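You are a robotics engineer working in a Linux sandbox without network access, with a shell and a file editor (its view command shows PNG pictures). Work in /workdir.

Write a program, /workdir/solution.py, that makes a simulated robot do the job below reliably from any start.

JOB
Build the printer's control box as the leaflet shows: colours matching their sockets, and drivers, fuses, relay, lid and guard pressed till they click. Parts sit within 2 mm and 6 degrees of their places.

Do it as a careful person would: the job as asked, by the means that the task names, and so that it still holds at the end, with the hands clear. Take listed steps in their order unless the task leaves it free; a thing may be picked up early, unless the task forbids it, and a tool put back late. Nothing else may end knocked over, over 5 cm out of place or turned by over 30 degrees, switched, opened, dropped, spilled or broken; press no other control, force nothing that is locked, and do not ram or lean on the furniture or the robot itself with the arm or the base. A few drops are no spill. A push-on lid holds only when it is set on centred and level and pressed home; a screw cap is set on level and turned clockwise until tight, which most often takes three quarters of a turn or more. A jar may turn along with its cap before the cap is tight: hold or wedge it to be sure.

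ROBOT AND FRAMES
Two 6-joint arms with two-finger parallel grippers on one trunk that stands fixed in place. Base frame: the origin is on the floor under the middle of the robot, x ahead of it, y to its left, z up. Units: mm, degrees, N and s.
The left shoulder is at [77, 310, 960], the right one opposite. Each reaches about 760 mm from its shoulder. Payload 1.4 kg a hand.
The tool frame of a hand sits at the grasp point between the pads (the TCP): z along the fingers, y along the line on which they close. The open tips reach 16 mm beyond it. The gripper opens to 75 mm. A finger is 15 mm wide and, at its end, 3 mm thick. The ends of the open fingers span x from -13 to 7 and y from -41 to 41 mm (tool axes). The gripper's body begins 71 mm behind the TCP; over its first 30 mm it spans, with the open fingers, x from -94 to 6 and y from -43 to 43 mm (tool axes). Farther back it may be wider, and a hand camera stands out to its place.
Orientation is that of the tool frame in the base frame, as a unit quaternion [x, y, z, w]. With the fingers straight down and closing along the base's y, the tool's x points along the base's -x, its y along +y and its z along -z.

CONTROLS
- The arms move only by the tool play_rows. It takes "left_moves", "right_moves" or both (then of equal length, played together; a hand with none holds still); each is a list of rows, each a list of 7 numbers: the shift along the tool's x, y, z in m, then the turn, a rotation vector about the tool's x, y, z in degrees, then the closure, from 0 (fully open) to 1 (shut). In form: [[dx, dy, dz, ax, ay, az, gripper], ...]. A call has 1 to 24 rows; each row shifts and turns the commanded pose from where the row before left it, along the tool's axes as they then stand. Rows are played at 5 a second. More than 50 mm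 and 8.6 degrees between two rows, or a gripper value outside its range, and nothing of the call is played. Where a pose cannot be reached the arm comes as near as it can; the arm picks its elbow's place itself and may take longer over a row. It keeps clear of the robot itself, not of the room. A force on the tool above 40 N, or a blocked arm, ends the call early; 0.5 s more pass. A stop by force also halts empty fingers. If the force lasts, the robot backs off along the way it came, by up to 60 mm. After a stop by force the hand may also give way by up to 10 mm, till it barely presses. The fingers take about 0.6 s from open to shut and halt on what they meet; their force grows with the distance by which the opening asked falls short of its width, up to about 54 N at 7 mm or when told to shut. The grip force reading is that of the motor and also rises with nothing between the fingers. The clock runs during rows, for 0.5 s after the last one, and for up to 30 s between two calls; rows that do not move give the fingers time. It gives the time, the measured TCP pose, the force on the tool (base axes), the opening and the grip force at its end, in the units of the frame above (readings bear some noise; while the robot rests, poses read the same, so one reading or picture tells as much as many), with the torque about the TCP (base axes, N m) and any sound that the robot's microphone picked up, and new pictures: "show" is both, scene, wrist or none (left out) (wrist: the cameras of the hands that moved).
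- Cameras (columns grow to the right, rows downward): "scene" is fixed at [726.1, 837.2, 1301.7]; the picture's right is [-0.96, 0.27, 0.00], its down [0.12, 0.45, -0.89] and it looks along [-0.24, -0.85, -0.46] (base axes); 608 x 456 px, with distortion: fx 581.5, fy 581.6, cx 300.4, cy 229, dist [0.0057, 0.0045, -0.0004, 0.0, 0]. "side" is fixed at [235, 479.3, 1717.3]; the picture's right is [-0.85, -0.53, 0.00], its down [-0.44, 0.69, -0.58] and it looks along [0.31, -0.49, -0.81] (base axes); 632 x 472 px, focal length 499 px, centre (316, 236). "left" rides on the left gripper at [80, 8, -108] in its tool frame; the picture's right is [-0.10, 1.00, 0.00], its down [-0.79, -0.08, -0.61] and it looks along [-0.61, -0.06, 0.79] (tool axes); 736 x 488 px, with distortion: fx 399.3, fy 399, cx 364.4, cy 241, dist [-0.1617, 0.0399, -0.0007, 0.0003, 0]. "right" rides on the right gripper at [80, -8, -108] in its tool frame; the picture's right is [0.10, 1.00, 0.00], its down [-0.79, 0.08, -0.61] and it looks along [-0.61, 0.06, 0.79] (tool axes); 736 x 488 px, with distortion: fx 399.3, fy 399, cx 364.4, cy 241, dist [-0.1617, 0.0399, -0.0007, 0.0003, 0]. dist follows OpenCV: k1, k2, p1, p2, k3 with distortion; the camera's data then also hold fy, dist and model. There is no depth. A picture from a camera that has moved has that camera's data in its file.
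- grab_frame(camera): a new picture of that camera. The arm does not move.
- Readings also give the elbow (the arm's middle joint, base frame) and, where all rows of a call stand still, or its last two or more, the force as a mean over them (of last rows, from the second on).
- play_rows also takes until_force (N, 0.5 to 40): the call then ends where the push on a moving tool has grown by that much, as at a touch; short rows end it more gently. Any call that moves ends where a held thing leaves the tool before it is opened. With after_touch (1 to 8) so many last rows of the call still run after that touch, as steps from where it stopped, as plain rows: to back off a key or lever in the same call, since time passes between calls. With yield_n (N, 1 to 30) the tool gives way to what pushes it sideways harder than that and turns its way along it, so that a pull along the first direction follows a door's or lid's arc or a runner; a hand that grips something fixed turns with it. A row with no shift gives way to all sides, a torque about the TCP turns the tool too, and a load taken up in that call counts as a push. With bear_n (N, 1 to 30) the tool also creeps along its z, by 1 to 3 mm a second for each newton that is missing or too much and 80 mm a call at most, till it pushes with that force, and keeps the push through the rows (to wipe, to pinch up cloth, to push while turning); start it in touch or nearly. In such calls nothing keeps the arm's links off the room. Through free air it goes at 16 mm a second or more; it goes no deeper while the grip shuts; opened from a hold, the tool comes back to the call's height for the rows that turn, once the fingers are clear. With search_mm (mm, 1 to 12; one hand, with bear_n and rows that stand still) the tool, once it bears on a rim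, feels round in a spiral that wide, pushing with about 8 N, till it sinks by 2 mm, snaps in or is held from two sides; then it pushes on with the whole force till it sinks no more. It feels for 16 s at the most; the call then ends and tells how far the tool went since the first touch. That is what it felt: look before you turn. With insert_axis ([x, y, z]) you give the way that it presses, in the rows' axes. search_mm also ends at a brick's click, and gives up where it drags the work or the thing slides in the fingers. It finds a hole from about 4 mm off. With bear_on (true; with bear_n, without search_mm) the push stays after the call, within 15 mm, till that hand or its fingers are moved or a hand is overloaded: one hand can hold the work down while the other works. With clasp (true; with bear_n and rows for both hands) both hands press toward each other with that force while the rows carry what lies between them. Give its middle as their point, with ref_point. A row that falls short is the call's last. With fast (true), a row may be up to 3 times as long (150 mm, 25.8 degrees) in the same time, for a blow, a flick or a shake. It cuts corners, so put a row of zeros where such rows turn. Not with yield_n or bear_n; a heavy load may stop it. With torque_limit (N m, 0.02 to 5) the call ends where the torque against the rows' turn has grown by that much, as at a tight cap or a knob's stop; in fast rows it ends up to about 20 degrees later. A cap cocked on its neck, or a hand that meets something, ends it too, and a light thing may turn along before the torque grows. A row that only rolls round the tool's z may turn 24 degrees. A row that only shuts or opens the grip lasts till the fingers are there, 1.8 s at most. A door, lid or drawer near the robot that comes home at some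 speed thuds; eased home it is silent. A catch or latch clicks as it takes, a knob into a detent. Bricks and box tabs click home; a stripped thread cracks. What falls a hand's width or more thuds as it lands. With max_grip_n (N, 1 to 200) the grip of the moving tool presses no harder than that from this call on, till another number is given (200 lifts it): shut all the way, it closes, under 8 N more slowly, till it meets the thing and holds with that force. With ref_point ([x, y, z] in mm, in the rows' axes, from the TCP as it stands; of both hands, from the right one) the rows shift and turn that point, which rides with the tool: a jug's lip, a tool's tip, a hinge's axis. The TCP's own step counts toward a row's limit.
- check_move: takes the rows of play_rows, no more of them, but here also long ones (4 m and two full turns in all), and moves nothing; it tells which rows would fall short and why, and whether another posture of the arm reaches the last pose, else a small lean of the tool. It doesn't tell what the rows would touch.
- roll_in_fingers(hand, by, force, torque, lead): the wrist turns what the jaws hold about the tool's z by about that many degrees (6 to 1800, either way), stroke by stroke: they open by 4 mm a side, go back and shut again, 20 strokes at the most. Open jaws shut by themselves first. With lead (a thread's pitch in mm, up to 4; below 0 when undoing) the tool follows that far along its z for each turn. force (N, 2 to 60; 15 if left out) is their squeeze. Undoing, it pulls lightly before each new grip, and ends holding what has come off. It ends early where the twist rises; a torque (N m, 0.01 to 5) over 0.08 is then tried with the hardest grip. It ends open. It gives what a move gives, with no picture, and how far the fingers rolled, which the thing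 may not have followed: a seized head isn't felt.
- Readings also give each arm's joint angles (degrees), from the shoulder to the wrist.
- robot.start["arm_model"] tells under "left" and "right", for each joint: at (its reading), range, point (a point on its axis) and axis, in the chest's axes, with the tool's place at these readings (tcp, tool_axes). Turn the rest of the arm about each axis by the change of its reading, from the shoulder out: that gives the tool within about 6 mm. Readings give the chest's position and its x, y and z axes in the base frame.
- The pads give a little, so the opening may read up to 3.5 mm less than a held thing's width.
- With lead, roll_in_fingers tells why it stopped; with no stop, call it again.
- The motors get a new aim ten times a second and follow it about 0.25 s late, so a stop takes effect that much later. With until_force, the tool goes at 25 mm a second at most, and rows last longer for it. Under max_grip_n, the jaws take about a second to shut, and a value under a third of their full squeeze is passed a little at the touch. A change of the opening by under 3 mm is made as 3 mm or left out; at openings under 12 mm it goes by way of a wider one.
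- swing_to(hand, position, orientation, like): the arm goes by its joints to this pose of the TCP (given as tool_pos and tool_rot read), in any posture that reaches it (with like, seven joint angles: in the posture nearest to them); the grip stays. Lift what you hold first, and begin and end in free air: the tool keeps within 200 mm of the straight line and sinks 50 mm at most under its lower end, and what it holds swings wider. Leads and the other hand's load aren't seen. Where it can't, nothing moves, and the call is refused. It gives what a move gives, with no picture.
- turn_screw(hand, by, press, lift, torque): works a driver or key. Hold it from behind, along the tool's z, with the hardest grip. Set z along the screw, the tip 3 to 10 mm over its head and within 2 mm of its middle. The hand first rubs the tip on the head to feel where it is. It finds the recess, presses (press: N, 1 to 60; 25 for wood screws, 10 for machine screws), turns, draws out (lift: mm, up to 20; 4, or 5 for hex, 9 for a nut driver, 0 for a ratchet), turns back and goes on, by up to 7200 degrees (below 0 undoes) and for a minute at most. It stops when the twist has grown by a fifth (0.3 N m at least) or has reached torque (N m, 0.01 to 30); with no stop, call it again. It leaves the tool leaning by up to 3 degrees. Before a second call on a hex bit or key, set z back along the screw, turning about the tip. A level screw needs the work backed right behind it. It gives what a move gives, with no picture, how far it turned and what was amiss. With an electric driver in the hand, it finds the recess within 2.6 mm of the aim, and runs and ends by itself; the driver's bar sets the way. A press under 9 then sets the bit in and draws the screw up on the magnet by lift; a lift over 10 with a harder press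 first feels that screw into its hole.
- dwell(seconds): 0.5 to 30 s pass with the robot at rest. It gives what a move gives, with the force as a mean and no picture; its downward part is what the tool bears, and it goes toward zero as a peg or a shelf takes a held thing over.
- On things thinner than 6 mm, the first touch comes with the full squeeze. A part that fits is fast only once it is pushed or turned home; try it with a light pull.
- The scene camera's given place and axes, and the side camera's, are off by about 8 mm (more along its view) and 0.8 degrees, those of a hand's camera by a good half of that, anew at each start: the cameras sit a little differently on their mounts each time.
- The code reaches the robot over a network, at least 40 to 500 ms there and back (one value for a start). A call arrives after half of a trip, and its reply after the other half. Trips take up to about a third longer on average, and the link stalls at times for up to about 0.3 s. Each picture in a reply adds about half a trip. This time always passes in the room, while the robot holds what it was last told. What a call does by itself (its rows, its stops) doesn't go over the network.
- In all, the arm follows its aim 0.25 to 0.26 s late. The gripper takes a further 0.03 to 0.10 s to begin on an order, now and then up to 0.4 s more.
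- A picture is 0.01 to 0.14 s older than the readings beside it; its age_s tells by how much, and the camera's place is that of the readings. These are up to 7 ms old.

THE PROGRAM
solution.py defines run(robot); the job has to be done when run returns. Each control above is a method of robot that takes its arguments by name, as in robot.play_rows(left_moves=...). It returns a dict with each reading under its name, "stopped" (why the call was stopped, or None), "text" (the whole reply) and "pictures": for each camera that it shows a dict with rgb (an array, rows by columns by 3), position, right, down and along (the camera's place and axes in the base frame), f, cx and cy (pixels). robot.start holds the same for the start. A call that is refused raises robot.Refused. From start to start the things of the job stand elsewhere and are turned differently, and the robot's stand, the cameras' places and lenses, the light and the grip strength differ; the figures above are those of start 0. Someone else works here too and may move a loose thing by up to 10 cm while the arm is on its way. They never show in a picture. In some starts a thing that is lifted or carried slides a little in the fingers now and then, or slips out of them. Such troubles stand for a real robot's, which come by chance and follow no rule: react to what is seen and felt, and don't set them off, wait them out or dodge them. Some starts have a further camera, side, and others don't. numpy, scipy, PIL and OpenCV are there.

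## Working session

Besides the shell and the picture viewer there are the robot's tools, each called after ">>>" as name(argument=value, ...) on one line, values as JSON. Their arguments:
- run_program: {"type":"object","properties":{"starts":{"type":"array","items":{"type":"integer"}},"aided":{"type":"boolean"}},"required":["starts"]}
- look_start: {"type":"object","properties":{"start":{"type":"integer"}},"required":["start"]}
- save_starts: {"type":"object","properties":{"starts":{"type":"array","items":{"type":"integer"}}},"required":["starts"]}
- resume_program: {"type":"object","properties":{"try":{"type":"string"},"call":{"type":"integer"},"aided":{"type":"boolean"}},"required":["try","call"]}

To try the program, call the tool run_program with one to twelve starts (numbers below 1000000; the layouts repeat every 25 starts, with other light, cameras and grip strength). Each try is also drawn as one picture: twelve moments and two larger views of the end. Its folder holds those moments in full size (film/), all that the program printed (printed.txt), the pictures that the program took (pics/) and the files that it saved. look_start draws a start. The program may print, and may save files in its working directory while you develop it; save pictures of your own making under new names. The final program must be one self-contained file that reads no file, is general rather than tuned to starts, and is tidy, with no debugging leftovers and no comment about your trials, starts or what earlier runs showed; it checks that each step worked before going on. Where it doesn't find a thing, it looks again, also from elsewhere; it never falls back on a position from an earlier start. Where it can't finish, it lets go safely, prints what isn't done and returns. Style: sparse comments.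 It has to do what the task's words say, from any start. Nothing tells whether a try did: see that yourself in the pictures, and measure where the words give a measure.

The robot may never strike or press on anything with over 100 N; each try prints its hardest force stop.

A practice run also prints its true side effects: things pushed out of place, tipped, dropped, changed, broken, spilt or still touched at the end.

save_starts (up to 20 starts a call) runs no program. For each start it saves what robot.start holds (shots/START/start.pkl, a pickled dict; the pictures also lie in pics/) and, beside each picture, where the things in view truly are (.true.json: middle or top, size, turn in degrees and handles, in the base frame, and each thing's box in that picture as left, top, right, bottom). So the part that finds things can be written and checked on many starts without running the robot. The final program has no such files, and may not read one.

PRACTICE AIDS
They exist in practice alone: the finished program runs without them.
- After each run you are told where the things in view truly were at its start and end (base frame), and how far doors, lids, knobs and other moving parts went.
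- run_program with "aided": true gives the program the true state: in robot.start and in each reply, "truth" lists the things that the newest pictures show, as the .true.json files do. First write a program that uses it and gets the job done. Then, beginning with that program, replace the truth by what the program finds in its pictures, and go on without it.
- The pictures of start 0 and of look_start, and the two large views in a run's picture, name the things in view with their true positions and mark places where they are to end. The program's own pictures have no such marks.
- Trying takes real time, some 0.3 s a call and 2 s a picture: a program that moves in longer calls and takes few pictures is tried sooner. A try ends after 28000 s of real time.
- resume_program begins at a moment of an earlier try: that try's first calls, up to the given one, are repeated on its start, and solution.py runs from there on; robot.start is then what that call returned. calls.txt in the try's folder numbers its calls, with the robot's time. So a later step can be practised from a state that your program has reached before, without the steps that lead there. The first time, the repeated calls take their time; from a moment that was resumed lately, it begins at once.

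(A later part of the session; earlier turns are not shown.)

```bash
cd /workdir; md5sum solution.py dev/final_b.py; awk 'length>120' solution.py | wc -l; grep -n "#" solution.py | head -80; grep -n "open(\|imwrite\|truth\|pickle" solution.py
```

```text
691bcb7a7b55f6759fc7727899dd9aa5  solution.py
691bcb7a7b55f6759fc7727899dd9aa5  dev/final_b.py
0
18:# ---------------------------------------------------------------- geometry
176:# ---------------------------------------------------------------- edge models and pictures
406:    shift += .25 * (after - before) / (after + before + 10)  # blur in linear light widens what is bright
488:# ---------------------------------------------------------------- the parts, z up from their lowest point
496:HOLDER = (3.2, 11)  # half the width and length of a fuse's holder on the tray
609:# ---------------------------------------------------------------- where everything is
612:PINCH = np.array([-1., 0, 12])  # the spot between the pads that holds a part
859:# ---------------------------------------------------------------- moving a soft arm
1076:# ---------------------------------------------------------------- finding things
1277:# ---------------------------------------------------------------- the job
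1282:GIVE = .12  # mm that an arm sinks by its readings, but not in truth, for a newton
1283:RELEASE = 6  # by how much the fingers open to leave a part
1342:        # A push outside the pegs tips the board till its corner meets the floor; the last two sockets lie that far out.
1369:    # -- getting about
1411:    # -- searching
1479:    # -- planning
1606:    # -- handling
1627:        # Too wide a grip has caught a holder or a rim as well: the part is nearer to the camera than it seemed.
1641:        # The pads centre the part and set it square to themselves.
1732:                # A broad part hides its seat, so the first look is from beside it.
1890:    # -- the whole job
1282:GIVE = .12  # mm that an arm sinks by its readings, but not in truth, for a newton
```

```bash
cd /workdir; sed -n 1,490p solution.py
```

```text
"""Builds the printer's control box with two soft arms.

The hand cameras fit edge models of the parts. One Kalman filter holds the parts' poses and the
errors of the arms' readings, so each part is lined up with its seat by sight before it is pressed.
Units: mm, degrees, N. Poses are 4 x 4 matrices; twists are (shift, rotation vector in rad).
"""
import contextlib
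import copy
import functools
import itertools

import cv2
import numpy as np
from scipy.spatial import ConvexHull
from scipy.spatial.transform import Rotation


# ---------------------------------------------------------------- geometry

def spin(axis, degrees):
    """Rotation about x, y or z (0, 1, 2); takes arrays of angles too."""
    a = np.radians(degrees)
    i, j = (axis + 1) % 3, (axis + 2) % 3
    R = np.zeros(np.shape(a) + (3, 3))
    R[..., axis, axis] = 1
    R[..., i, i] = R[..., j, j] = np.cos(a)
    R[..., j, i] = np.sin(a)
    R[..., i, j] = -np.sin(a)
    return R


def pose(p=(0, 0, 0), R=np.eye(3)):
    T = np.zeros(np.broadcast_shapes(np.shape(p)[:-1], np.shape(R)[:-2]) + (4, 4))
    T[..., :3, :3], T[..., :3, 3], T[..., 3, 3] = R, p, 1
    return T


def flat(x, y, z, yaw=0):
    return pose((x, y, z), spin(2, yaw))


def raised(T, height):
    return pose((0, 0, height)) @ T


def inv(T):
    R = np.swapaxes(T[..., :3, :3], -1, -2)
    return pose(-(R @ T[..., :3, 3:])[..., 0], R)


def xf(T, P):
    return np.asarray(P, float) @ np.swapaxes(T[..., :3, :3], -1, -2) + (
        T[..., None, :3, 3] if np.ndim(P) > 1 else T[..., :3, 3])


def rot(v):
    return Rotation.from_rotvec(v).as_matrix()


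def rotvec(R):
    return Rotation.from_matrix(R).as_rotvec()


def twist(v):
    return pose(v[:3], rot(v[3:]))


def untwist(T):
    return np.concatenate([T[..., :3, 3], rotvec(T[..., :3, :3])], -1)


def adjoint(T):
    R = T[:3, :3]
    return np.block([[R, np.cross(T[:3, 3], R.T).T], [0 * R, R]])


def unit(v):
    return v / (np.linalg.norm(v, axis=-1, keepdims=True) + 1e-12)


def wrap(a, period=360):
    return (a + period / 2) % period - period / 2


def angle(T):
    return np.degrees(np.arccos(np.clip((np.trace(T[:3, :3]) - 1) / 2, -1, 1)))


def spread(mm, degrees):
    return np.diag(np.r_[np.ones(3) * mm, np.ones(3) * np.radians(degrees)] ** 2)


def between(A, B, share):
    share = np.asarray(share, float)[..., None]
    turn = rotvec(A[:3, :3].T @ B[:3, :3])
    return pose(A[:3, 3] + share * (B[:3, 3] - A[:3, 3]), A[:3, :3] @ rot(share * turn))


DOWN = np.diag([-1., 1, -1])
UP = np.array([0., 0, 1])


def aim(yaw, tilt):
    """Tool axes with the fingers down, leaning forward (away from the camera) by tilt."""
    return spin(2, yaw) @ spin(1, -np.asarray(tilt, float)) @ DOWN


class Kinematics:
    """Closed-form model: a vertical joint, three pitch joints, then yaw and roll."""

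    def __init__(self, start, hand):
        model, used = start['arm_model'][hand], [0, 1, 3, 4, 5, 6]
        chest = pose(start['chest position'], np.array(start['chest axes'], float).T)
        P = xf(chest, np.array(model['point'])[used])
        A = unit(np.array(model['axis'])[used] @ chest[:3, :3].T)
        T = chest @ pose(model['tcp'], Rotation.from_matrix(np.array(model['tool_axes']).T).as_matrix())
        self.q0, self.limits = np.array(model['at'], float)[used], np.array(model['range'], float)[used]
        self.base = P[0]
        centre = P[5] + A[5] * ((P[4] - P[5]) @ A[5])
        self.wrist = xf(inv(T), centre)
        azimuth, pitch = self.split(T)[:2]
        plane = (np.vstack([P, centre]) - self.base) @ spin(2, azimuth)
        c = plane[:, 0] + 1j * plane[:, 2]
        self.shoulder, self.links = c[1], (abs(c[2] - c[1]), abs(c[3] - c[2]))
        self.stub = (c[6] - c[3]) * np.exp(1j * np.radians(pitch))
        M = spin(2, azimuth) @ spin(1, pitch)
        self.signs = np.sign([A[0, 2], *(A[1:4] @ M[:, 1]), A[4] @ M[:, 0], -A[5] @ T[:3, 2]])
        self.zero = self.q0 - self.signs * self.angles(T)

    def split(self, T):
        w = xf(T, self.wrist) - self.base
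        azimuth = np.degrees(np.arctan2(w[..., 1], w[..., 0]))
        R = spin(2, -azimuth) @ T[..., :3, :3] @ DOWN
        pitch, yaw, roll = np.degrees([np.arctan2(R[..., 0, 2], R[..., 2, 2]),
                                       np.arcsin(np.clip(-R[..., 1, 2], -1, 1)),
                                       np.arctan2(R[..., 1, 0], R[..., 1, 1])])
        return azimuth, pitch, yaw, roll, np.hypot(w[..., 0], w[..., 1]) + 1j * w[..., 2]

    def angles(self, T, straightest=1):
        azimuth, pitch, yaw, roll, w = self.split(T)
        c = w - self.stub * np.exp(-1j * np.radians(pitch)) - self.shoulder
        a, b = self.links
        d = np.clip(np.abs(c), abs(a - b) + 1, abs(a + b * np.exp(1j * np.radians(straightest))))
        upper = -np.degrees(np.angle(c) + np.arccos((a * a + d * d - b * b) / (2 * a * d)))
        fore = -np.degrees(np.angle(c) - np.arccos((b * b + d * d - a * a) / (2 * b * d)))
        return np.stack([azimuth, upper, fore - upper, pitch - fore, yaw, roll], -1)

    def joints(self, T, straightest=1):
        """Joint angles for tool poses; a pose that needs a straighter elbow is drawn toward the shoulder."""
        return self.zero + self.signs * self.angles(T, straightest)

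    def chain(self, q):
        a = (q - self.zero) * self.signs
        pitch = np.cumsum(a[..., 1:4], -1)
        return a, pitch[..., 2], np.exp(-1j * np.radians(pitch)) * [*self.links, self.stub]

    def tool(self, q):
        a, pitch, links = self.chain(q)
        w = self.shoulder + links.sum(-1)
        Z = spin(2, a[..., 0])
        R = Z @ spin(1, pitch) @ spin(0, a[..., 4]) @ spin(2, a[..., 5]) @ DOWN
        return pose(self.base + Z[..., 0] * w.real[..., None] + UP * w.imag[..., None] - R @ self.wrist, R)

    def jacobian(self, q):
        """Twist of the tool, in its own axes, for a degree of each joint."""
        return untwist(inv(self.tool(q)) @ self.tool(q + .01 * np.eye(6))).T * 100

    def slack(self, q):
        """About how many degrees are left to a joint's end, to a stretched elbow or to the trunk."""
        low, high = self.limits.T + [[0, 0, 24, 0, 20, 0], [0, 0, -16, 0, 0, 0]]
        ends = np.minimum(q - low, high - q)
        ahead = xf(self.tool(q), [(0, 0, 0), (80, 0, -108)])[..., 0] - self.base[0] - [185, 98]
        return np.minimum(ends.min(-1), ahead.min(-1) / 2)


# ---------------------------------------------------------------- edge models and pictures

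GREEN, RED, YELLOW, BLUE = (20, 85, 35), (190, 40, 40), (215, 185, 50), (30, 75, 185)
ORANGE, RUST, GOLD, STEEL = (225, 100, 30), (120, 45, 10), (200, 170, 100), (170, 165, 160)
WHITE, SHADE, BLACK, DARK, SLATE = (185, 180, 170), (70, 68, 62), (25, 25, 25), (5, 5, 5), (100, 100, 150)
GREY = (115, 115, 110)


class View:
    """A picture with its distortion and some of its blur taken out; an edge of the height faint counts half."""
    maps = {}

    def __init__(self, picture):
        h, w = picture['rgb'].shape[:2]
        dist = np.array(picture.get('dist', np.zeros(5)), float)
        pad = np.array((64, 32) if dist[0] < -.05 else (0, 0))
        self.f = f = float(picture['f'])
        self.c = pad + [picture['cx'], picture['cy']]
        self.size = (int(w + 2 * pad[0]), int(h + 2 * pad[1]))
        key = (f, *self.c, *self.size, *dist)
        if key not in self.maps:
            K = np.array([[f, 0, picture['cx'] - .5], [0, picture.get('fy', f), picture['cy'] - .5], [0, 0, 1]])
            N = np.array([[f, 0, self.c[0]], [0, f, self.c[1]], [0, 0, 1]])
            x, y = cv2.initUndistortRectifyMap(K, dist, None, N, self.size, cv2.CV_32FC1)
            self.maps[key] = x, y, (x > 2) & (x < w - 3) & (y > 2) & (y < h - 3)
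        x, y, self.valid = self.maps[key]
        self.image = cv2.remap(picture['rgb'].astype(np.float32), x, y, cv2.INTER_CUBIC,
                               borderMode=cv2.BORDER_REPLICATE)
        self.soft = cv2.GaussianBlur(self.image, (0, 0), .6)
        grey = np.float32(picture['rgb'].mean(2))
        fine, coarse = (np.percentile(np.hypot(*np.gradient(cv2.GaussianBlur(grey, (0, 0), s))), 99) for s in (.6, 2))
        detail = self.soft - cv2.GaussianBlur(self.soft, (0, 0), 1.5)
        self.soft += np.clip(5.2 - 2.5 * fine / coarse, 0, 1.5) * detail
        self.faint = np.clip(.42 * coarse, 5, 8)
        axes = np.c_[picture['right'], picture['down'], picture['along']]
        self.given = pose(picture['position'], Rotation.from_matrix(axes).as_matrix())
        self.slopes = {}

    def even(self):
        """The picture with light and shade divided out, in which faint tints stand out."""
        view, image = copy.copy(self), cv2.GaussianBlur(self.image, (0, 0), 1.2)
        view.image = view.soft = 500 * chroma(image) / (image.mean(2, keepdims=True) + 10)
        view.slopes, view.faint = {}, 8
        return view

    def pixel(self, P):
        return P[..., :2] / np.maximum(P[..., 2:], 1) * self.f + self.c

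    def ray(self, uv):
        uv = (np.asarray(uv, float) - self.c) / self.f
        return unit(np.concatenate([uv, np.ones(uv.shape[:-1] + (1,))], -1))

    def colours(self, uv):
        grid = np.float32(uv if uv.ndim == 3 else uv[:, None])
        found = cv2.remap(self.soft, grid[..., 0], grid[..., 1], cv2.INTER_CUBIC, borderMode=cv2.BORDER_REPLICATE)
        return found.reshape(uv.shape[:-1] + (3,))

    def shows(self, P):
        i = np.rint(np.clip(self.pixel(P), -1, self.size)).astype(int)
        inside = (P[..., 2] > 20) & (i >= 0).all(-1) & (i < self.size).all(-1)
        return inside & self.valid[i[..., 1] % self.size[1], i[..., 0] % self.size[0]]

    def slope(self, blur):
        if blur not in self.slopes:
            image = cv2.GaussianBlur(self.image, (0, 0), .9 * blur)
            gain = self.valid[..., None] * np.float32(blur / 2)
            self.slopes[blur] = [cv2.Sobel(image, -1, *order, ksize=1) * gain for order in ((1, 0), (0, 1))]
        return self.slopes[blur]


def rect(x, y, a, b, r=0):
    corners = np.array([[1, 1], [-1, 1], [-1, -1], [1, -1]]) * [a / 2 - r, b / 2 - r] + [x, y]
    if not r:
        return corners
    t = np.radians(np.add.outer(90 * np.arange(4), [0, 45, 90])).ravel()
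    return np.repeat(corners, 3, 0) + r * np.c_[np.cos(t), np.sin(t)]


def disc(x, y, r, n=12):
    t = np.arange(n) * 2 * np.pi / n
    return np.c_[np.cos(t), np.sin(t)] * r * 2 / (1 + np.cos(np.pi / n)) + [x, y]


def prism(outline, z0, z1, colour, weight=1):
    return np.vstack([np.c_[outline, np.full(len(outline), z)] for z in (z0, z1)]), colour, weight


def peg(x, y, r, z0, z1, colour):
    shank = prism(disc(x, y, r, 8), z0, z1 - r, colour)[0]
    return np.vstack([shank, np.c_[disc(x, y, r / 3, 8), np.full(8, z1)]]), colour, 1


def mark(outline, z, colour, layer=1, weight=1):
    return prism(outline, z - .01, z + .004 * layer, colour, weight)


class Model:
    """Convex solids (corners, colour, weight of the edges) with points along their edges."""

    def __init__(self, solids, step=1.5, outline_only=False):
        self.solids, self.planes, self.mates, points = solids, [], [], []
        for k, (corners, _, weight) in enumerate(solids):
            hull = ConvexHull(corners)
            self.planes.append(hull.equations[np.unique(hull.equations.round(6), axis=0, return_index=True)[1]])
            thin = np.ptp(corners, axis=0).min() < .1
            for i, near in enumerate(hull.neighbors if weight else ()):
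                for side, j in enumerate(near):
                    m, n = hull.equations[[i, j], :3]
                    if j < i or m @ n > .9999 or thin and max(m[2], n[2]) < .9:
                        continue
                    a, b = corners[np.delete(hull.simplices[i], side)]
                    length = np.linalg.norm(b - a)
                    count = max(1, round(length / step))
                    rounded = outline_only or m @ n > .5
                    points += [np.r_[a + (b - a) * (t + .5) / count, (b - a) / length, m, n, k, rounded,
                                     weight * min(1, length / count / step)] for t in range(count) if length > .5]
        points = np.reshape(points, (-1, 15))
        self.P, self.tangent, self.face_a, self.face_b = np.split(points[:, :12], 4, 1)
        self.owner, self.rounded, self.weight = points[:, 12].astype(int), points[:, 13] > 0, points[:, 14]
        self.colours = np.array([s[1] for s in solids] + [GREY], float)
        self.middles = np.array([s[0].mean(0) for s in solids])
        self.radii = np.array([np.linalg.norm(s[0] - s[0].mean(0), axis=1).max() for s in solids])
        corners = np.vstack([s[0] for s in solids])
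        self.corners = corners[ConvexHull(corners).vertices]
        self.feet = self.corners[self.corners[:, 2] < corners[:, 2].min() + .5]
        self.centre, self.half = (corners.min(0) + corners.max(0)) / 2, np.ptp(corners, axis=0) / 2

    def cast(self, T, rays):
        """First hits of the camera's rays with the model at T: range, solid and face normal."""
        eye, rays = inv(T)[:3, 3], rays @ T[:3, :3]
        far, who, normal = np.full(len(rays), 1e9), np.full(len(rays), -1), np.zeros(rays.shape)
        m = self.middles - eye
        near = (rays @ m.T) ** 2 > (m * m).sum(1) - self.radii ** 2
        for k in np.flatnonzero(near.any(0)):
            i, planes = np.flatnonzero(near[:, k]), self.planes[k]
            rate = rays[i] @ planes[:, :3].T + 1e-12
            t = -(planes[:, :3] @ eye + planes[:, 3]) / rate
            entry = np.where(rate < 0, t, -1e9)
            first = entry.max(1)
            hit = (first < np.where(rate > 0, t, 1e9).min(1)) & (first < far[i]) & (first > 0)
            far[i[hit]], who[i[hit]], normal[i[hit]] = first[hit], k, planes[entry.argmax(1)[hit], :3]
        return far, who, normal

    def hits(self, T, rays, others):
        """As cast, with the colours; other things, and mates that move along with it, count as solid -2."""
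        far, who, normal = self.cast(T, rays)
        colour = self.colours[who]
        for model, place in [*others, *((model, T @ place) for model, place in self.mates)]:
            far2, who2, _ = model.cast(place, rays)
            front = far2 < far
            far[front], who[front], colour[front] = far2[front], -2, model.colours[who2[front]]
        return far, who, normal, colour

    def edges(self, view, T, others=()):
        """The edge points that show with the model at T in the camera's frame."""
        sight = self.P - inv(T)[:3, 3]
        a, b = (sight * self.face_a).sum(1) < 0, (sight * self.face_b).sum(1) < 0
        C = xf(T, self.P)
        i = np.flatnonzero(np.where(self.rounded, a != b, a | b) & (self.weight > 0) & view.shows(C))
        C, along = C[i], self.tangent[i] @ T[:3, :3].T
        side = np.cross(unit(C), along)
        length = np.linalg.norm(side, axis=1)
        side = unit(side) * .2
        hit = self.hits(T, unit(np.vstack([C + side, C - side])), others)
        far, who, normal, colour = (np.stack(np.split(x, 2)) for x in hit)
        far -= np.linalg.norm(C, axis=1)
        mine = who == self.owner[i]
        alike = (colour[0] == colour[1]).all(1)
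        same = alike & (who >= 0).all(0)
        ok = (mine & (np.abs(far) < 2.5)).any(0) & ~(~mine & (far < -1)).any(0) & (length > .3)
        ok &= ~(same & ((normal[0] * normal[1]).sum(1) > .9) & (np.abs(far[0] - far[1]) < 2.5))
        found = dict(P=self.P[i], n=unit(side[:, :2]), step=colour[0] - colour[1], known=(who != -1).all(0),
                     w=self.weight[i] * length * np.where(same, .5, 1 - .7 * (alike & (who == -2).any(0))))
        return {k: v[ok] for k, v in found.items()}

    def surface(self, view, T, others=(), n=26):
        """A grid over the model's patch of the picture: seen colours, the model's colours and solids."""
        uv = view.pixel(xf(T, self.corners))
        low, high = np.maximum(uv.min(0) - 3, 0), np.minimum(uv.max(0) + 3, view.size)
        uv = np.stack(np.meshgrid(*np.linspace(low, high, n).T), -1).reshape(-1, 2)
        rays = view.ray(uv)
        _, who, _, colour = self.hits(T, rays, others)
        return view.colours(uv), colour, np.where(view.shows(rays * 100), who, -2)


def chroma(colour):
    return colour - colour.mean(-1, keepdims=True)


def likeness(seen, colour):
    """From 0 to 1, how far seen colours have the hue of a strong colour, in shade or in glare."""
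    c, least = chroma(seen), .27 if colour == YELLOW else .15
    same_hue = np.clip((unit(c) @ unit(chroma(np.array(colour, float))) - .85) / .08, 0, 1)
    return same_hue * np.clip((np.linalg.norm(c, axis=-1) / (seen.max(-1) + 15) - least) / .15, 0, 1)


def agreement(view, model, T, others, hues=(BLUE, RED, YELLOW, GREEN, ORANGE)):
    """From 0 to 1, how well the model's strong colours cover those in the picture; glare tells nothing."""
    seen, colour, who = model.surface(view, T, others, 40)
    telling, shares = (who > -2) & (seen.mean(-1) < 210), []
    for hue in set(hues) & {solid[1] for solid in model.solids}:
        a, b = likeness(seen, hue)[telling], (colour == hue).all(1)[telling]
        shares.append((np.minimum(a, b).sum() + 3) / (np.maximum(a, b).sum() + 3))
    return np.mean(shares) if shares else 1.


def response(slope, edges):
    """How well colour slopes (points, samples, 3) suit the colour steps of the edge points."""
    step = edges['step']
    light, hue = step.mean(1), chroma(step)
    size = np.sqrt((slope * slope).sum(2))
    coloured = np.minimum(size, np.maximum(np.einsum('nsc,nc->ns', slope, unit(hue)), 0) * 2.5)
    shaded = np.maximum(slope.sum(2) * np.sign(light)[:, None], 0) * .57
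    return np.where((np.linalg.norm(hue, axis=1) > 35)[:, None], coloured,
                    np.where(((np.abs(light) > 45) & edges['known'])[:, None], shaded, size))


def find_edges(view, edges, uv, reach):
    """Where each edge truly lies, within reach pixels across it, and how clear it is."""
    s = np.arange(-reach - 1.5, reach + 1.6, .5)
    profile = view.colours(uv[:, None] + edges['n'][:, None] * s[:, None])
    r = response(profile[:, 2:] - profile[:, :-2], edges)
    s, m = s[2:-2], r[:, 1:-1]
    merit = ((m >= r[:, :-2]) & (m > r[:, 2:])) * m / (m + 15) * np.exp(-(s / reach) ** 2)
    k, j = np.arange(len(uv)), merit.argmax(1)
    a, b, c = r[k, j], r[k, j + 1], r[k, j + 2]
    shift = s[j] + np.clip(.25 * (a - c) / np.minimum(a - 2 * b + c, -1e-6), -.25, .25)
    light = profile.mean(2)
    before, after = light[k, j], light[k, j + 4]
    shift += .25 * (after - before) / (after + before + 10)  # blur in linear light widens what is bright
    return uv + edges['n'] * shift[:, None], (merit[k, j] > 0) * b * b / (b * b + view.faint ** 2)


class Fit:
    """A model's pose in the camera's frame, refined from a guess; prior is the information about centre."""

    def __init__(self, view, model, guess, centre, prior, others=(), reaches=(4, 2.5, 1.5)):
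        self.T, self.H, self.score, self.seen, self.surprise = guess, np.zeros((6, 6)), 0., 0., 0.
        for k, reach in enumerate(reaches):
            if k in (0, len(reaches) - 1) or reach > 3:
                e = model.edges(view, self.T, others)
            if len(e['P']) < 15:
                return
            goal, clear = find_edges(view, e, view.pixel(xf(self.T, e['P'])), reach)
            for width in (.6, .4, .3, .3):
                C = xf(self.T, e['P'])
                miss = ((goal - view.pixel(C)) * e['n']).sum(1)
                w = e['w'] * clear / (1 + (miss / (reach * width)) ** 2) ** 2
                g = (np.c_[e['n'], -(e['n'] * C[:, :2]).sum(1) / C[:, 2]] * (view.f / C[:, 2:])) @ self.T[:3, :3]
                J = np.c_[g, np.cross(e['P'], g)]
                H = 2 * (J * w[:, None]).T @ J
                pull = 2 * J.T @ (w * miss) - prior @ untwist(inv(centre) @ self.T)
                self.T = self.T @ twist(np.linalg.solve(H + prior, pull))
        good = clear * np.exp(-.5 * (miss / .6) ** 2)
        self.H, self.seen, self.score = H, e['w'].sum(), good @ e['w'] / e['w'].sum()
        offset = untwist(inv(centre) @ self.T)
        self.surprise = offset @ prior @ offset


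def sweep(view, model, T, span, others=(), blur=1):
    """The best sideways shift of the model within span pixels: score and pose."""
    e = model.edges(view, T, others)
    if len(e['P']) < 15:
        return 0., T
    pick = np.linspace(0, len(e['P']) - 1, min(160, len(e['P']))).astype(int)
    e = {k: v[pick] for k, v in e.items()}
    steps = np.arange(-(span // blur), span // blur + 1) * blur
    shifts = np.stack(np.meshgrid(steps, steps), -1).reshape(-1, 2).astype(int)
    uv = np.rint(view.pixel(xf(T, e['P']))).astype(int)
    x, y = (np.clip(uv[:, k, None] + shifts[:, k], 0, view.size[k] - 1) for k in (0, 1))
    gx, gy = (g.reshape(-1, 3).take(y * view.size[0] + x, 0) for g in view.slope(blur))
    nx, ny = np.float32(e['n']).T[:, :, None, None]
    across = gy * nx - gx * ny
    r = np.maximum(response(gx * nx + gy * ny, e) - np.sqrt((across * across).sum(2)), 0)
    scores = e['w'] @ (r / (r + 6)) / e['w'].sum()
    middle = xf(T, e['P'].mean(0))
    moved = view.ray(view.pixel(middle) + shifts[scores.argmax()])
    return scores.max(), pose(R=rot(np.cross(unit(middle), moved))) @ T


def match(view, model, T, S, others):
    """The best fit of a model about T, searched as widely as the covariance S asks."""
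    prior = np.linalg.inv(S)
    e = model.edges(view, T, others)
    if len(e['P']) < 15:
        return None
    P = e['P'][::max(1, len(e['P']) // 60)]
    flow = (view.pixel(xf(T @ np.array([twist(v) for v in 1e-4 * np.eye(6)]), P)) - view.pixel(xf(T, P))) * 1e4
    mean = flow.mean(1)
    shift = np.sqrt(np.linalg.eigvalsh(mean.T @ S @ mean)[-1])
    flow = (flow - mean[:, None]).reshape(6, -1)
    root = np.linalg.cholesky(S)
    power, modes = np.linalg.eigh(root.T @ (flow @ flow.T / len(P)) @ root)
    warp, modes = np.sqrt(np.maximum(power, 1e-9)), root @ modes
    fit = Fit(view, model, T, T, prior, others)
    if max(shift, warp[-1]) < 1.5 and fit.score > .5:
        return fit
    span = int(min(3 * shift, 90)) + 5
    for blur in range(1 + span // 25, 6):
        counts = (1.2 * warp / blur + .3).astype(int)
        if np.prod(2 * counts + 1) <= 36 or blur == 5:
            break
    grid = np.array(list(itertools.product(*(np.arange(-n, n + 1) * 2 * blur / w for n, w in zip(counts, warp)))))
    grid = grid[np.argsort((grid ** 2).sum(1))[:36]]
    tries = sorted((sweep(view, model, T @ twist(modes @ g), span, others, blur) for g in grid), key=lambda t: -t[0])
    reaches = (4 * blur, 2.5 * blur, 4, 2.5, 1.5)[2 * (blur == 1):]
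    fits = [fit] + [Fit(view, model, guess, T, prior, others, reaches) for _, guess in tries[:3]]
    return max(fits, key=lambda f: f.score * min(1, f.seen / max(g.seen for g in fits) / .8)
               - .002 * f.surprise if f.seen else -9)


# ---------------------------------------------------------------- the parts, z up from their lowest point

PEGS = ((-49.5, -35.5), (49.5, -35.5), (-49.5, 35.5), (49.5, 4))
```

```bash
cd /workdir; sed -n 488,1076p solution.py
```

```text
# ---------------------------------------------------------------- the parts, z up from their lowest point

PEGS = ((-49.5, -35.5), (49.5, -35.5), (-49.5, 35.5), (49.5, 4))
PINS = tuple(itertools.product((-16, 16), repeat=2))
DRIVER_SOCKETS = ((-36, 21), (-12, 21), (12, 21), (36, 21))
FUSE_SOCKETS = {'red fuse': (-38, -20), 'yellow fuse': (-20, -20)}
RELAY_SOCKET = (32, -20)
SOCKET_TOP = 9.1
HOLDER = (3.2, 11)  # half the width and length of a fuse's holder on the tray


def board_model():
    def strip(x, y, length, colour):
        return [prism(rect(x, y, 4.65, length), 1.6, SOCKET_TOP, colour, .5 if colour == BLACK else 1),
                mark(rect(x, y, 1.5, length - 3.1), SOCKET_TOP, DARK)]

    solids = [prism(rect(0, 0, 109.55, 81.6, 2), 0, 1.6, GREEN), prism(rect(2, -9, 20, 12.9), 1.6, 21.3, DARK, .5),
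              prism(rect(2, -28, 12, 12), 1.6, 2.9, BLACK), prism(rect(50.8, -20, 6.7, 12), 1.6, 6.4, STEEL)]
    solids += [prism(disc(-50, y, 2.9), 1.6, 8.6, STEEL, .3) for y in (6, -4)]
    for x, y in PEGS:
        solids += [mark(disc(x, y, 3.95), 1.6, GOLD), mark(disc(x, y, 2.3), 1.6, DARK, 2)]
    for x, y in DRIVER_SOCKETS:
        solids += strip(x - 6.35, y, 22, RED) + strip(x + 6.35, y, 22, BLACK)
    for (x, y), colour in zip(FUSE_SOCKETS.values(), (RED, YELLOW)):
        solids += strip(x, y, 18.5, colour)
    for dx in (-5, 5):
        solids += strip(RELAY_SOCKET[0] + dx, RELAY_SOCKET[1], 16.5, BLUE)
    return Model(solids, 2)


def case_model():
    solids, outer = [prism(rect(0, 0, 123.6, 95.7, .6), 2.7, 6.5, BLUE)], rect(0, 0, 123.8, 95.9, 3)
    for s in (1, -1):
        solids += [prism(s * outer[:6], 6.5, 22, BLUE), prism(rect(s * 60.4, 0, 3, 89.9), 6.5, 22, BLUE)]
    for x, y in PEGS:
        solids += [prism(disc(x, y, 3.9), 6.5, 11.2, BLUE), peg(x, y, 1.85, 11.2, 18.3, BLUE)]
    return Model(solids, 2)


def driver_model():
    solids = [prism(rect(0, 0, 15.2, 20.3), 8.6, 10.4, WHITE), mark(rect(-6.75, 0, 1.7, 19), 10.4, RED),
              prism(rect(0, 0, 11.95, 12.85), 10.4, 12.4, BLUE)]
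    for x, colour in ((-6.35, RED), (6.35, BLACK)):
        solids += [prism(rect(x, 0, 2.5, 20.3), 6.15, 8.6, colour), prism(rect(x, 0, .1, 18.4), 0, 6.15, GREY, 0)]
    return Model(solids + [prism(rect(x, 0, 1.15, 12.85), 12.4, 22.1, BLUE) for x in (-5.4, -1.8, 1.8, 5.4)], 1.2)


def fuse_model(colour, bare=False):
    """A fuse with its blades bare, or hidden in its holder."""
    body = [prism(rect(0, 0, 6.3, 18.75), 16.9, 19.5, colour), prism(rect(0, 0, 4.25, 18.75), 6.65, 16.9, colour)]
    if bare:
        return Model(body + [prism(rect(0, y, .6, 5.2), 0, 6.65, STEEL) for y in (-5, 5)], 1.2)
    return Model(body + [prism(rect(0, 0, .6, 14), 0, 6.65, BLACK, 0)], 1.2)


def relay_model():
    blades = [prism(rect(x, y, .8, 4), 0, 6.5, GREY) for x in (-5.1, 5.1) for y in (-4.1, 4.1)]
    return Model([prism(rect(0, 0, 15.15, 19), 6.5, 22.5, BLUE)] + blades, 1.2)


def lid_model():
    return Model([prism(rect(0, 0, 124, 96, 2.5), 5, 29, ORANGE), prism(rect(0, 0, 52, 52, 3.5), 29, 38.9, ORANGE),
                  prism(rect(0, 0, 117, 89), 0, 5, ORANGE, 0), mark(disc(0, 0, 18, 24), 38.9, RUST)]
                 + [peg(x, y, 1.4, 38.9, 55.5, STEEL) for x, y in PINS], 2)


def fan_model():
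    return Model([prism(rect(0, 0, 40, 40, 2.6), .3, 10, BLACK), mark(disc(0, 0, 18.7, 24), 10, DARK, 1, .5),
                  mark(disc(0, 0, 7.6, 24), 10, (130, 130, 130), 2)]
                 + [mark(disc(x, y, 1.8, 10), 10, DARK) for x, y in PINS], 1.6)


def guard_model():
    rings = ((18, SHADE), (12.5, WHITE), (10.5, SHADE), (5, WHITE))
    return Model([prism(rect(0, 0, 40, 40, 2.6), .3, 8.7, WHITE), mark(rect(0, 0, 38, 2), 8.7, WHITE, 5),
                  mark(rect(0, 0, 2, 38), 8.7, WHITE, 6)]
                 + [mark(disc(0, 0, r, 24), 8.7, colour, k + 1) for k, (r, colour) in enumerate(rings)]
                 + [mark(disc(x, y, 1.75, 10), 8.7, SHADE) for x, y in PINS], 1.6)


def tray_model():
    rims = [rect(0, s * 97.5, 330, 5) for s in (1, -1)] + [rect(s * 162.5, 0, 5, 190) for s in (1, -1)]
    model = Model([prism(rect(0, 0, 329, 199), 0, 4, SLATE, 0)] + [prism(rim, 0, 9, SLATE) for rim in rims], 4, True)
    model.weight *= (np.abs(model.P[:, :2]) > [164.9, 99.9]).any(1) & (np.abs(model.P[:, :2]) < [155, 90]).any(1)
    return model


def finger_solids(side, opening, pad):
    """One finger in the tool's frame, grown by pad."""
    def section(z, front, back, thick):
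        across = [(front + pad, -pad), (front + pad, thick + pad), (back - pad, -pad), (back - pad, 2.8 + pad)]
        return [(x, side * (y + opening / 2), z) for x, y in across]

    tip, kink = section(16 + pad, 5, -4.9, 2.8), section(-10.2, 4.5, -32.7, 7.9)
    root = section(-45, 4.5, -88, 22.4) + section(-32, 4.5, -60, 17) + (section(-64, 4.5, -88, 24) if pad else [])
    return [(np.array(P), BLACK, 0 if pad else 1) for P in (tip + kink, kink + root)]


def finger_outline(opening):
    model = Model(finger_solids(1, opening, 0) + finger_solids(-1, opening, 0), outline_only=True)
    model.weight *= (model.P[:, 2] > -4) | (model.P[:, 2] > -40) & (model.P[:, 0] > 3)
    return model


def hand_model(opening):
    return Model(finger_solids(1, opening, .7) + finger_solids(-1, opening, .7)
                 + [prism(rect(-43, 0, 102, opening + 70), -130, -57, BLACK, 0)])


def hand_points():
    """Points on the lower side of a hand, and the way that each goes as it opens."""
    edge = np.array([(4.5, 24, -45), (4.5, 8, -10), (5, 2.8, 16), (-5, 2.8, 16), (-32.7, 2.8, -10.2), (-60, 6, -27),
                     (-88, 24, -33)])
    edge = np.vstack([np.linspace(a, b, n) for a, b, n in zip(edge, edge[1:], (6, 8, 4, 12, 7, 5))])
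    finger = np.vstack([edge, edge * [1, 0, 1]])
    body = np.mgrid[-94:8:7j, -55:55:7j, -57:-57:1j].reshape(3, -1).T
    camera = np.mgrid[-17:17:3j, -26:26:5j, -17:17:2j].reshape(3, -1).T @ spin(1, 37.6) + [80, 0, -108]
    sides = np.repeat([.5, -.5, 0], [len(finger), len(finger), len(body) + len(camera)])
    return np.vstack([finger, finger * [1, -1, 1], body, camera]), np.outer(sides, [0, 1, 0])


# ---------------------------------------------------------------- where everything is

TABLE, TRAY = 750., 754.
PINCH = np.array([-1., 0, 12])  # the spot between the pads that holds a part


class Thing:
    """T is the pose in the parent's frame: the room (None), an arm's camera or another thing.

    It looks the same after 1 / turns of a turn. A grip is a frame, whose y the fingers close along, a width and a cost.
    They may be raised by lift for room, and hold up to spare more than its width. They press it at span apart.
    least is the score that a fit needs when the thing is searched for. lean is how its seat gives under a push.
    """

    def __init__(self, name, model, colour=None, turns=1, grips=(), least=.53, lift=2):
        self.name, self.model, self.colour, self.turns = name, model, colour, turns
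        self.grips, self.least, self.lift = grips, least, lift
        self.symmetries = flat(0, 0, 0, np.arange(turns) * 360 / turns)
        self.T = self.parent = self.slot = self.base = self.seat = self.depth = self.clicks = self.plan = None
        self.lean, self.span, self.spare = np.eye(4), 4, 2.5

    def goes_on(self, base, seat, depth, clicks=True):
        """Its place on another thing, and how far above that it first touches."""
        self.base, self.seat, self.depth, self.clicks = base, seat, depth, clicks


class World:
    """A Kalman filter over the things' poses and each arm's errors.

    An arm's errors are four terms a joint (offset, gain, curve and a local wander), the play of the
    first joint and the camera's seat on its mount.
    """
    WANDER = np.array([.15, .1, .1, .12, .12, .12])
    ERRORS = np.r_[np.full(6, 2.5), np.full(6, 1.5), np.full(6, .6), WANDER, .1, 4, 4, 8, np.full(3, .006)]

    def __init__(self, arms, things):
        self.arms, self.things, size = arms, things, 0
        for item in (*arms, *things):
            count = len(self.ERRORS) if item in arms else 6
            item.slot, size = np.arange(size, size + count), size + count
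        self.x, self.P = np.zeros(size), np.zeros((size, size))
        for arm in arms:
            arm.world, arm.seen_at = self, arm.q
            self.P[arm.slot, arm.slot] = self.ERRORS ** 2
            self.x[arm.slot[24]] = .2

    @staticmethod
    def terms(arm, q):
        u = np.radians(q - [15, 55, 70, 50, 90, 0])
        one = np.ones_like(u)
        return np.concatenate([t[..., None] * np.eye(6) for t in (one, u, u * u, one)]
                              + [(one * np.eye(6)[0] * -arm.lash)[..., None]], -1)

    def error(self, arm, q):
        """True joint angles less their readings."""
        return self.terms(arm, q) @ self.x[arm.slot[:25]]

    def locate(self, item, camera=True):
        """Pose in the room, and its twist about the room's origin for a change of the state."""
        G = np.zeros((6, len(self.x)))
        if item is None:
            return np.eye(4), G
        if item in self.arms:
            q = item.q + self.error(item, item.q)
            T = item.kin.tool(q)
            G[:, item.slot[:25]] = adjoint(T) @ item.kin.jacobian(q) @ self.terms(item, item.q)
            if camera:
                T = T @ item.mount @ twist(self.x[item.slot[25:]])
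                G[:, item.slot[25:]] = adjoint(T)
            return T, G
        base, G = self.locate(item.parent)
        G[:, item.slot] += adjoint(base @ pose(item.T[:3, 3]))
        return base @ item.T, G

    def where(self, item):
        """The pose of a thing or of an arm's tool."""
        return self.locate(item, False)[0]

    def relative(self, arm, item):
        """Pose in the arm's camera, its twist for a change of the state, and that twist's covariance."""
        (C, Gc), (T, G) = self.locate(arm), self.locate(item, False)
        J = adjoint(inv(T)) @ (G - Gc)
        return inv(C) @ T, J, J @ self.P @ J.T + spread(.01, .005)

    def bottom(self, thing):
        """The lowest thing of its stack."""
        while thing.parent in self.things:
            thing = thing.parent
        return thing

    def known(self, thing):
        return self.bottom(thing).T is not None

    def stack(self, thing):
        return [t for t in self.things if self.bottom(t) is self.bottom(thing)]

    def put(self, thing, T, mm=(15, 15, .3), degrees=(.3, .3, 10), parent=None):
        thing.T, thing.parent = T, parent
        self.P[thing.slot], self.P[:, thing.slot] = 0, 0
        self.loosen(thing, mm, degrees, np.eye(3))

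    def loosen(self, thing, mm, degrees, axes=None, about=None):
        """Let a thing have moved along and round these axes of its parent (the room's if left out)."""
        if axes is None:
            axes = self.locate(thing.parent)[0][:3, :3].T
        A = adjoint(pose(np.zeros(3) if about is None else about - thing.T[:3, 3], axes))
        self.P[np.ix_(thing.slot, thing.slot)] += A @ spread(np.array(mm), np.array(degrees)) @ A.T

    def attach(self, thing, parent):
        (T, G), (base, Gb) = self.locate(thing), self.locate(parent)
        thing.T, thing.parent = inv(base) @ T, parent
        A = np.eye(len(self.x))
        A[thing.slot] = adjoint(inv(base @ pose(thing.T[:3, 3]))) @ (G - Gb)
        self.P = A @ self.P @ A.T

    def age(self, arm):
        """The wander is forgotten as the joints move on."""
        keep = np.exp(-np.abs(arm.q - arm.seen_at) / [1.5, 8, 8, 8, 8, 8] - .02)
        i, arm.seen_at = arm.slot[18:24], arm.q
        self.x[i] *= keep
        self.P[i] *= keep[:, None]
        self.P[:, i] *= keep
        self.P[i, i] += self.WANDER ** 2 * (1 - keep ** 2)
        self.P[arm.slot[:6], arm.slot[:6]] += .05 ** 2 * (1 - keep)

    def strain(self, arm, force):
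        """Under a load the joints give by more than they read."""
        i = arm.slot[18:24]
        self.P[i, i] += (force * np.array([.01, .02, .02, .03, .03, .02])) ** 2

    def learn(self, arm, item, fit):
        T, J, S = self.relative(arm, item)
        sight = np.r_[T[:3, 3] @ T[:3, :3], 0, 0, 0]
        size = 60 if item is arm else item.model.half.max()
        floor = spread(.03, 8 / size) + np.outer(sight, sight) * (.12 / size) ** 2 + S * .04 ** 2
        if item is not arm and item.colour == SLATE:
            floor += spread(np.array([1, 1, 4]), np.array([1, 1, .3]))
        damp = np.linalg.inv(np.eye(6) + fit.H @ floor)
        H, prior = damp @ fit.H, np.linalg.inv(S)
        after = np.linalg.inv(H + prior)
        gain = self.P @ J.T @ prior
        step = gain @ after @ damp @ (fit.H + prior) @ untwist(inv(T) @ fit.T)
        self.P -= gain @ (S - after) @ gain.T
        self.advance(step)

    def level(self, thing, z):
        """Learn the height of a thing."""
        i = thing.slot[2]
        gain = self.P[:, i] / (self.P[i, i] + .4 ** 2)
        self.P -= np.outer(gain, self.P[i])
        self.advance(gain * (z - thing.T[2, 3]))

    def advance(self, step):
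        self.P = (self.P + self.P.T) / 2
        for a in self.arms:
            self.x[a.slot] += step[a.slot]
        for thing in self.things:
            if thing.T is not None:
                d = step[thing.slot]
                thing.T = pose(thing.T[:3, 3] + d[:3], rot(d[3:]) @ thing.T[:3, :3])

    def screens(self, arm, but=()):
        """What may hide a thing, in the camera's frame."""
        back = inv(self.locate(arm)[0])
        return ([(a.shape(), back @ self.where(a)) for a in self.arms]
                + [(t.model, back @ self.where(t)) for t in self.things
                   if t not in but and self.known(t) and t.colour != SLATE])

    def unsettle(self, thing, much):
        """Allow for a slide in the fingers or a push; with much over 1, for a tilt as well."""
        thing = self.bottom(thing)
        if thing.parent in self.arms:
            tool = inv(self.locate(thing.parent)[0]) @ self.where(thing.parent)
            self.loosen(thing, np.array([2, .3, 2]) * much, np.array([.8, 3, .8]) * much, tool[:3, :3], xf(tool, PINCH))
        else:
            level = much if much > 1 else 0
            self.loosen(thing, (2 * much, 2 * much, level), (level, level, 2 * much))

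    def track(self, arm, view, thing, widen=True):
        """Fit a thing where it is expected. True if it is there, False if not, None if it is out of sight."""
        stack, model = self.stack(thing), copy.copy(thing.model)
        model.mates = [(t.model, inv(self.where(thing)) @ self.where(t)) for t in stack if t is not thing]
        others, before, found = self.screens(arm, stack), self.P, []
        least = (.48 if thing.colour in (None, SLATE) else .4) + .07 * (not widen)
        view = view.even if thing.colour == SLATE else view
        for much in (0, 1, 3) if widen else (0,):
            self.P = before.copy()
            self.unsettle(thing, much)
            T, _, S = self.relative(arm, thing)
            fit = match(view, model, T, S, others)
            if fit is None or fit.seen < min(1.6 * model.half.max(), 60):
                break
            off_colour = fit.score < .6 and agreement(view, model, fit.T, others, {thing.colour} - {SLATE}) < .45
            score = fit.score - .005 * max(0, fit.surprise - 20) - .18 * off_colour
            leap = .3 * much + .5 * bool(much and thing.parent in self.arms)
            found.append((score - leap / np.sqrt(min(fit.seen, 150)), score - .02 * much, fit, self.P))
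            if found[-1][0] > .56 or much and found[0][0] > max(found[-1][0], least + .03):
                break
        self.P = before
        if not found:
            return None
        _, score, fit, P = max(found, key=lambda f: f[0])
        if score < least:
            return False
        self.P = P
        self.learn(arm, thing, fit)
        return True

    def calibrate(self, arm, view):
        """Find the camera's seat from the outline of the fingers."""
        T, _, S = self.relative(arm, arm)
        fit = match(view, finger_outline(arm.width), T, S, ())
        if fit is None or fit.score < .5:
            return False
        self.learn(arm, arm, fit)
        return True


class Terrain:
    """A height map of the known things; beyond the trays low clutter is assumed."""
    CORNER, SHAPE = np.array([0, -900]), (1800, 900)

    def __init__(self, world, trays, without=(), clutter=30):
        self.height = np.full(self.SHAPE, TABLE + clutter, np.float32)
        things = [(t, world.where(t)) for t in world.things if world.known(t)]
        clear = np.vstack([xf(T, t.model.corners * 1.1) for t, T in things if t in trays] + [np.empty((0, 3))])
        if len(clear):
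            self.paint(np.vstack([clear, clear * [0, 1, 1]]), TABLE)
        for t, T in things:
            if t.parent is None and t not in trays:
                self.paint(disc(*xf(T, t.model.centre)[:2], np.linalg.norm(t.model.half[:2]) + 45), TABLE)
        solids = [xf(T, s[0]) for t, T in things if t not in without and world.bottom(t).parent is None
                  for s in t.model.solids]
        for P in sorted(solids, key=lambda P: P[:, 2].max()):
            self.paint(P, P[:, 2].max())
        self.height = cv2.dilate(self.height, np.ones((3, 3), np.uint8))

    def paint(self, P, z):
        cv2.fillConvexPoly(self.height, cv2.convexHull(np.int32(np.rint(P[:, :2] - self.CORNER))), float(z))

    def under(self, P):
        i = np.clip(np.rint(np.nan_to_num(P[..., :2]) - self.CORNER), 0, np.array(self.SHAPE[::-1]) - 1).astype(int)
        return self.height[i[..., 1], i[..., 0]]

    def room(self, T, points):
        """The least height of these points over the map, for each pose."""
        P = xf(T, points)
        return (P[..., 2] - self.under(P)).min(-1)


# ---------------------------------------------------------------- moving a soft arm

class Trouble(Exception):
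    pass


class Arm:
    """q holds the joint angles as read and cmd as commanded; goals are true poses of the tool."""
    STIFFNESS = np.radians([80, 80, 80, 14, 10, 10])

    def __init__(self, robot, name):
        self.robot, self.name, self.kin = robot, name, Kinematics(robot.start, name)
        self.world = self.slot = self.seen_at = self.last = None
        self.lash, self.closure, self.q, self.clicked = 0., 0., self.kin.q0, False
        self.drag = np.zeros((2, 6))
        self.shapes = {}
        self.read(robot.start, False)
        self.view = View(robot.start['pictures'][name])
        self.mount = inv(self.kin.tool(self.q)) @ self.view.given
        self.cmd = self.q

    def shape(self):
        opening = round(self.width * 2) / 2
        if opening not in self.shapes:
            self.shapes[opening] = hand_model(opening)
        return self.shapes[opening]

    def read(self, reply, pictures=True):
        picture = reply.get('pictures', {}).get(self.name) if pictures else None
        self.view = View(picture) if picture else None
        key = self.name + '_'
        q = self.kin.joints(pose(reply[key + 'tool_pos'], Rotation.from_quat(reply[key + 'tool_rot']).as_matrix()))
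        self.lash, self.q = np.clip(self.lash + (q[0] - self.q[0]) / .2, -1, 1), q
        self.width = reply[key + 'grip_width']
        self.clicked |= any(line.startswith('heard') and ('snap' in line or 'click' in line)
                            for line in reply['text'].split('\n'))

    def sync(self, q=None):
        """Make the commanded pose known again by giving it outright."""
        self.cmd = q = self.q if q is None else q
        T = self.kin.tool(q)
        with contextlib.suppress(self.robot.Refused):
            self.read(self.robot.swing_to(hand=self.name, position=T[:3, 3].tolist(), like=np.insert(q, 2, 0).tolist(),
                                          orientation=Rotation.from_matrix(T[:3, :3]).as_quat().tolist()))

    def play(self, commands, still=0, show=False, closure=None, **options):
        """Command these joint angles, one set a row."""
        self.closure = self.closure if closure is None else closure
        path = [self.cmd]
        for q in commands:
            step = inv(self.kin.tool(path[-1])) @ self.kin.tool(q)
            count = int(max(np.linalg.norm(step[:3, 3]) / 45, angle(step) / 7.8)) + 1
            path += list(np.linspace(path[-1], q, count + 1)[1:])
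        path = np.array(path + [path[-1]] * still)
        T = self.kin.tool(path)
        steps = untwist(inv(T[:-1]) @ T[1:]) * np.repeat([.001, 180 / np.pi], 3)
        rows = np.c_[np.where(np.abs(steps) < 1e-9, 0, steps), np.full(len(steps), self.closure)].tolist()
        for i in range(0, len(rows), 24):
            last = dict(show='wrist') if show and i + 24 >= len(rows) else {}
            reply = self.robot.play_rows(**{self.name + '_moves': rows[i:i + 24]}, **options, **last)
            self.read(reply)
            if reply['stopped'] or 'out of reach' in reply['text']:
                self.sync()
                raise Trouble('the %s arm was stopped: %s' % (self.name, reply['stopped'] or 'out of reach'))
        self.cmd = path[-1]

    def look(self, *things, also=()):
        """Track these things in a fresh picture; those in also only serve as landmarks."""
        if self.view is None:
            self.play([], 1, show=True)
        self.last, self.view = self.view, None
        self.world.age(self)
        seen = [self.world.track(self, self.last, thing, False) for thing in also]
        if seen.count(False) > 1 and not any(seen):
            self.world.strain(self, 40)
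            seen = [self.world.track(self, self.last, thing, False) for thing in also]
        for thing, there in zip(also, seen):
            if there is False:
                self.world.unsettle(thing, .7)
        return [self.world.track(self, self.last, thing) for thing in things]

    def tool(self):
        return self.world.where(self)

    def solve(self, T, straightest=1):
        """The joint readings at which the tool is truly at T."""
        true = q = self.kin.joints(T, straightest)
        for _ in range(2):
            q = true - self.world.error(self, q)
        return q

    def friction(self, q, way):
        """How far the command has to lead each joint to keep it moving that way."""
        w = xf(self.kin.tool(q), self.kin.wrist) - self.kin.base
        band = np.array([.4, .55 - .2 * way[1] + .0026 * np.hypot(w[0], w[1]), .95, .9, .9, .9])
        return way * (band + np.where(way > 0, *self.drag))

    def follow(self, qs, show=False, closure=None):
        """Lead the joints along these readings against their friction, then let them rest."""
        qs = np.array([self.q, *qs])
        commands = []
        for i in range(len(qs) - 1):
            rest = qs[min(i + 5, len(qs) - 1)] - qs[max(min(i, len(qs) - 6), 0)]
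            commands.append(qs[i + 1] + self.friction(qs[i + 1], np.sign(rest) * (np.abs(rest) > .12)))
        self.play(commands + [commands[-1]] * 3 + [qs[-1]], 1, show, closure)

    def line(self, A, B):
        """Readings along a straight line, as far as the arm reaches."""
        return self.solve(between(A, B, np.linspace(0, 1, 16)), 12)

    def glide(self, qs, speed=28, **options):
        """Pass through these readings at about speed mm a row, easing in and out."""
        qs = np.vstack([self.q, np.clip(qs, *self.kin.limits.T + [[3], [-3]])])
        T = self.kin.tool(qs)
        steps = untwist(inv(T[:-1]) @ T[1:]).reshape(-1, 2, 3)
        ends = np.cumsum([0, *(np.linalg.norm(steps, axis=2) * [1, 260]).max(1) + 1e-6])
        left, marks = 0., []
        while left < ends[-1] - .2 or not marks:
            marks.insert(0, ends[-1] - left)
            left += min(speed, 1 + .9 * left, 6 + .5 * (ends[-1] - left))
        self.follow(np.array([np.interp(marks, ends, q) for q in qs.T]).T, **options)

    def move(self, goal, **options):
        self.glide(self.line(self.tool(), goal), **options)

    def rise(self, height, **options):
        self.move(raised(self.tool(), height), speed=8, **options)

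    def nudge(self, dq):
        """Pulse the joints on by dq and learn their friction from how far they got."""
        q, way = self.q, np.sign(dq)
        rows = 2 if np.abs(dq).max() < .6 else 4
        self.play([q + dq + self.friction(q, way)] * rows + [q + dq], 1)
        short = np.clip((dq - (self.q - q)) * way, -.4, .4)
        stuck = np.abs(self.q - q) < .03
        for side, moved in enumerate((way > 0, way < 0)):
            self.drag[side] += moved * np.where(stuck, np.maximum(.6 * short, .1), .5 * short)
        self.drag = np.clip(self.drag, -.6, .8)

    def creep(self, goal, point, mm, degrees, rise=0., tries=14):
        """Bring a point of the tool within mm (x, y, height) of its place at goal, or rise mm above it.

        With a rise, it aims so that lowering the shoulder alone sets the point on its place, and it ends
        if the point gets there by itself. x and y are along and across the fingers' plane.
        """
        self.drag *= .6
        if self.kin.slack(self.solve(goal)) < -4:
            raise Trouble('a pose is out of reach')
        self.sync(self.cmd)
        for attempt in range(tries + 1):
            T = self.tool()
            level = np.c_[np.cross(goal[:3, 1], UP), goal[:3, 1], UP].T
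            A = np.kron(np.eye(2), level @ T[:3, :3]) @ adjoint(pose(-point))
            J = A @ self.kin.jacobian(self.q + self.world.error(self, self.q))
            miss = np.r_[level @ (xf(goal, point) - xf(T, point)), level @ rotvec(goal[:3, :3] @ T[:3, :3].T)]
            W = np.eye(6)
            if rise:
                if miss[2] > -.3 * rise:
                    return False
                W[:2, 2] = -J[:2, 1] / J[2, 1]
            miss = W @ miss + rise * np.eye(6)[2]
            scale = 1 / np.r_[mm, np.radians(degrees)] / (1 + max(0, attempt - 6) * .12)
            J, miss = scale[:, None] * (W @ J), scale * miss
            if np.abs(miss).max() < 1 or attempt == tries:
                return np.abs(miss).max() < 1
            best, caution = (np.inf, None), .004 if attempt < 6 else .02
            for chosen in itertools.product((0, 1), repeat=6):
                K = J * chosen
                noise = (K * K).sum(0)
                dq = np.linalg.solve(K.T @ K + np.diag(caution * noise + .01), K.T @ miss)
                cost = ((miss - K @ dq) ** 2).sum() + noise @ (.06 ** 2 + caution * dq ** 2)
                if any(chosen) and cost < best[0]:
                    best = cost, dq
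            self.nudge(best[1] * min(1, 2.5 / np.abs(best[1]).max()))

    def open_to(self, opening, show=False):
        self.play([], 3, show, max(0, 1 - opening / 75))

    def shut(self, force):
        """Returns the width that is held; it is infinite if the fingers catch on something."""
        try:
            self.play([], 5, closure=1, max_grip_n=force)
        except Trouble:
            return np.inf
        return self.width

    def sink(self, mm):
        """Lower the hand by the shoulder alone."""
        dq = np.eye(6)[1] * mm / -(self.tool()[2, :3] @ self.kin.jacobian(self.q)[:3, 1])
        self.play([self.q + self.friction(self.q, np.sign(dq)) + dq * share for share in (.3, .6, 1, 1)], 2)

    def touch_down(self):
        """Lower the hand till it, or what it holds, meets something."""
        down = np.r_[-.004 * self.kin.tool(self.cmd)[2, :3], 0, 0, 0, self.closure].tolist()
        for _ in range(5):
            reply = self.robot.play_rows(**{self.name + '_moves': [down] * 15}, until_force=5)
            self.read(reply)
            if reply['stopped'] or 'touch' in reply['text']:
                break
        self.sync()

    def press(self, force, point, way):
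        """Lead the joints so that a point of the tool pushes that way with this force. False if the arm balks."""
        J, way = self.kin.jacobian(self.q), way @ self.tool()[:3, :3]
        turns = np.sign(np.linalg.lstsq(J, np.r_[way, 0, 0, 0], rcond=None)[0]) * [0, 1, 1, 1, 0, 0]
        lead = way @ (adjoint(pose(-point)) @ J)[:3] * force * (180 / np.pi / 1000) / self.STIFFNESS
        goal = self.q + lead + .7 * self.friction(self.q, turns)
        try:
            self.play([(self.cmd + goal) / 2, goal], 3)
        except Trouble:
            return False
        return True

    def relax(self):
        self.play([(self.cmd + self.q) / 2, self.q], 2)


# ---------------------------------------------------------------- finding things
```

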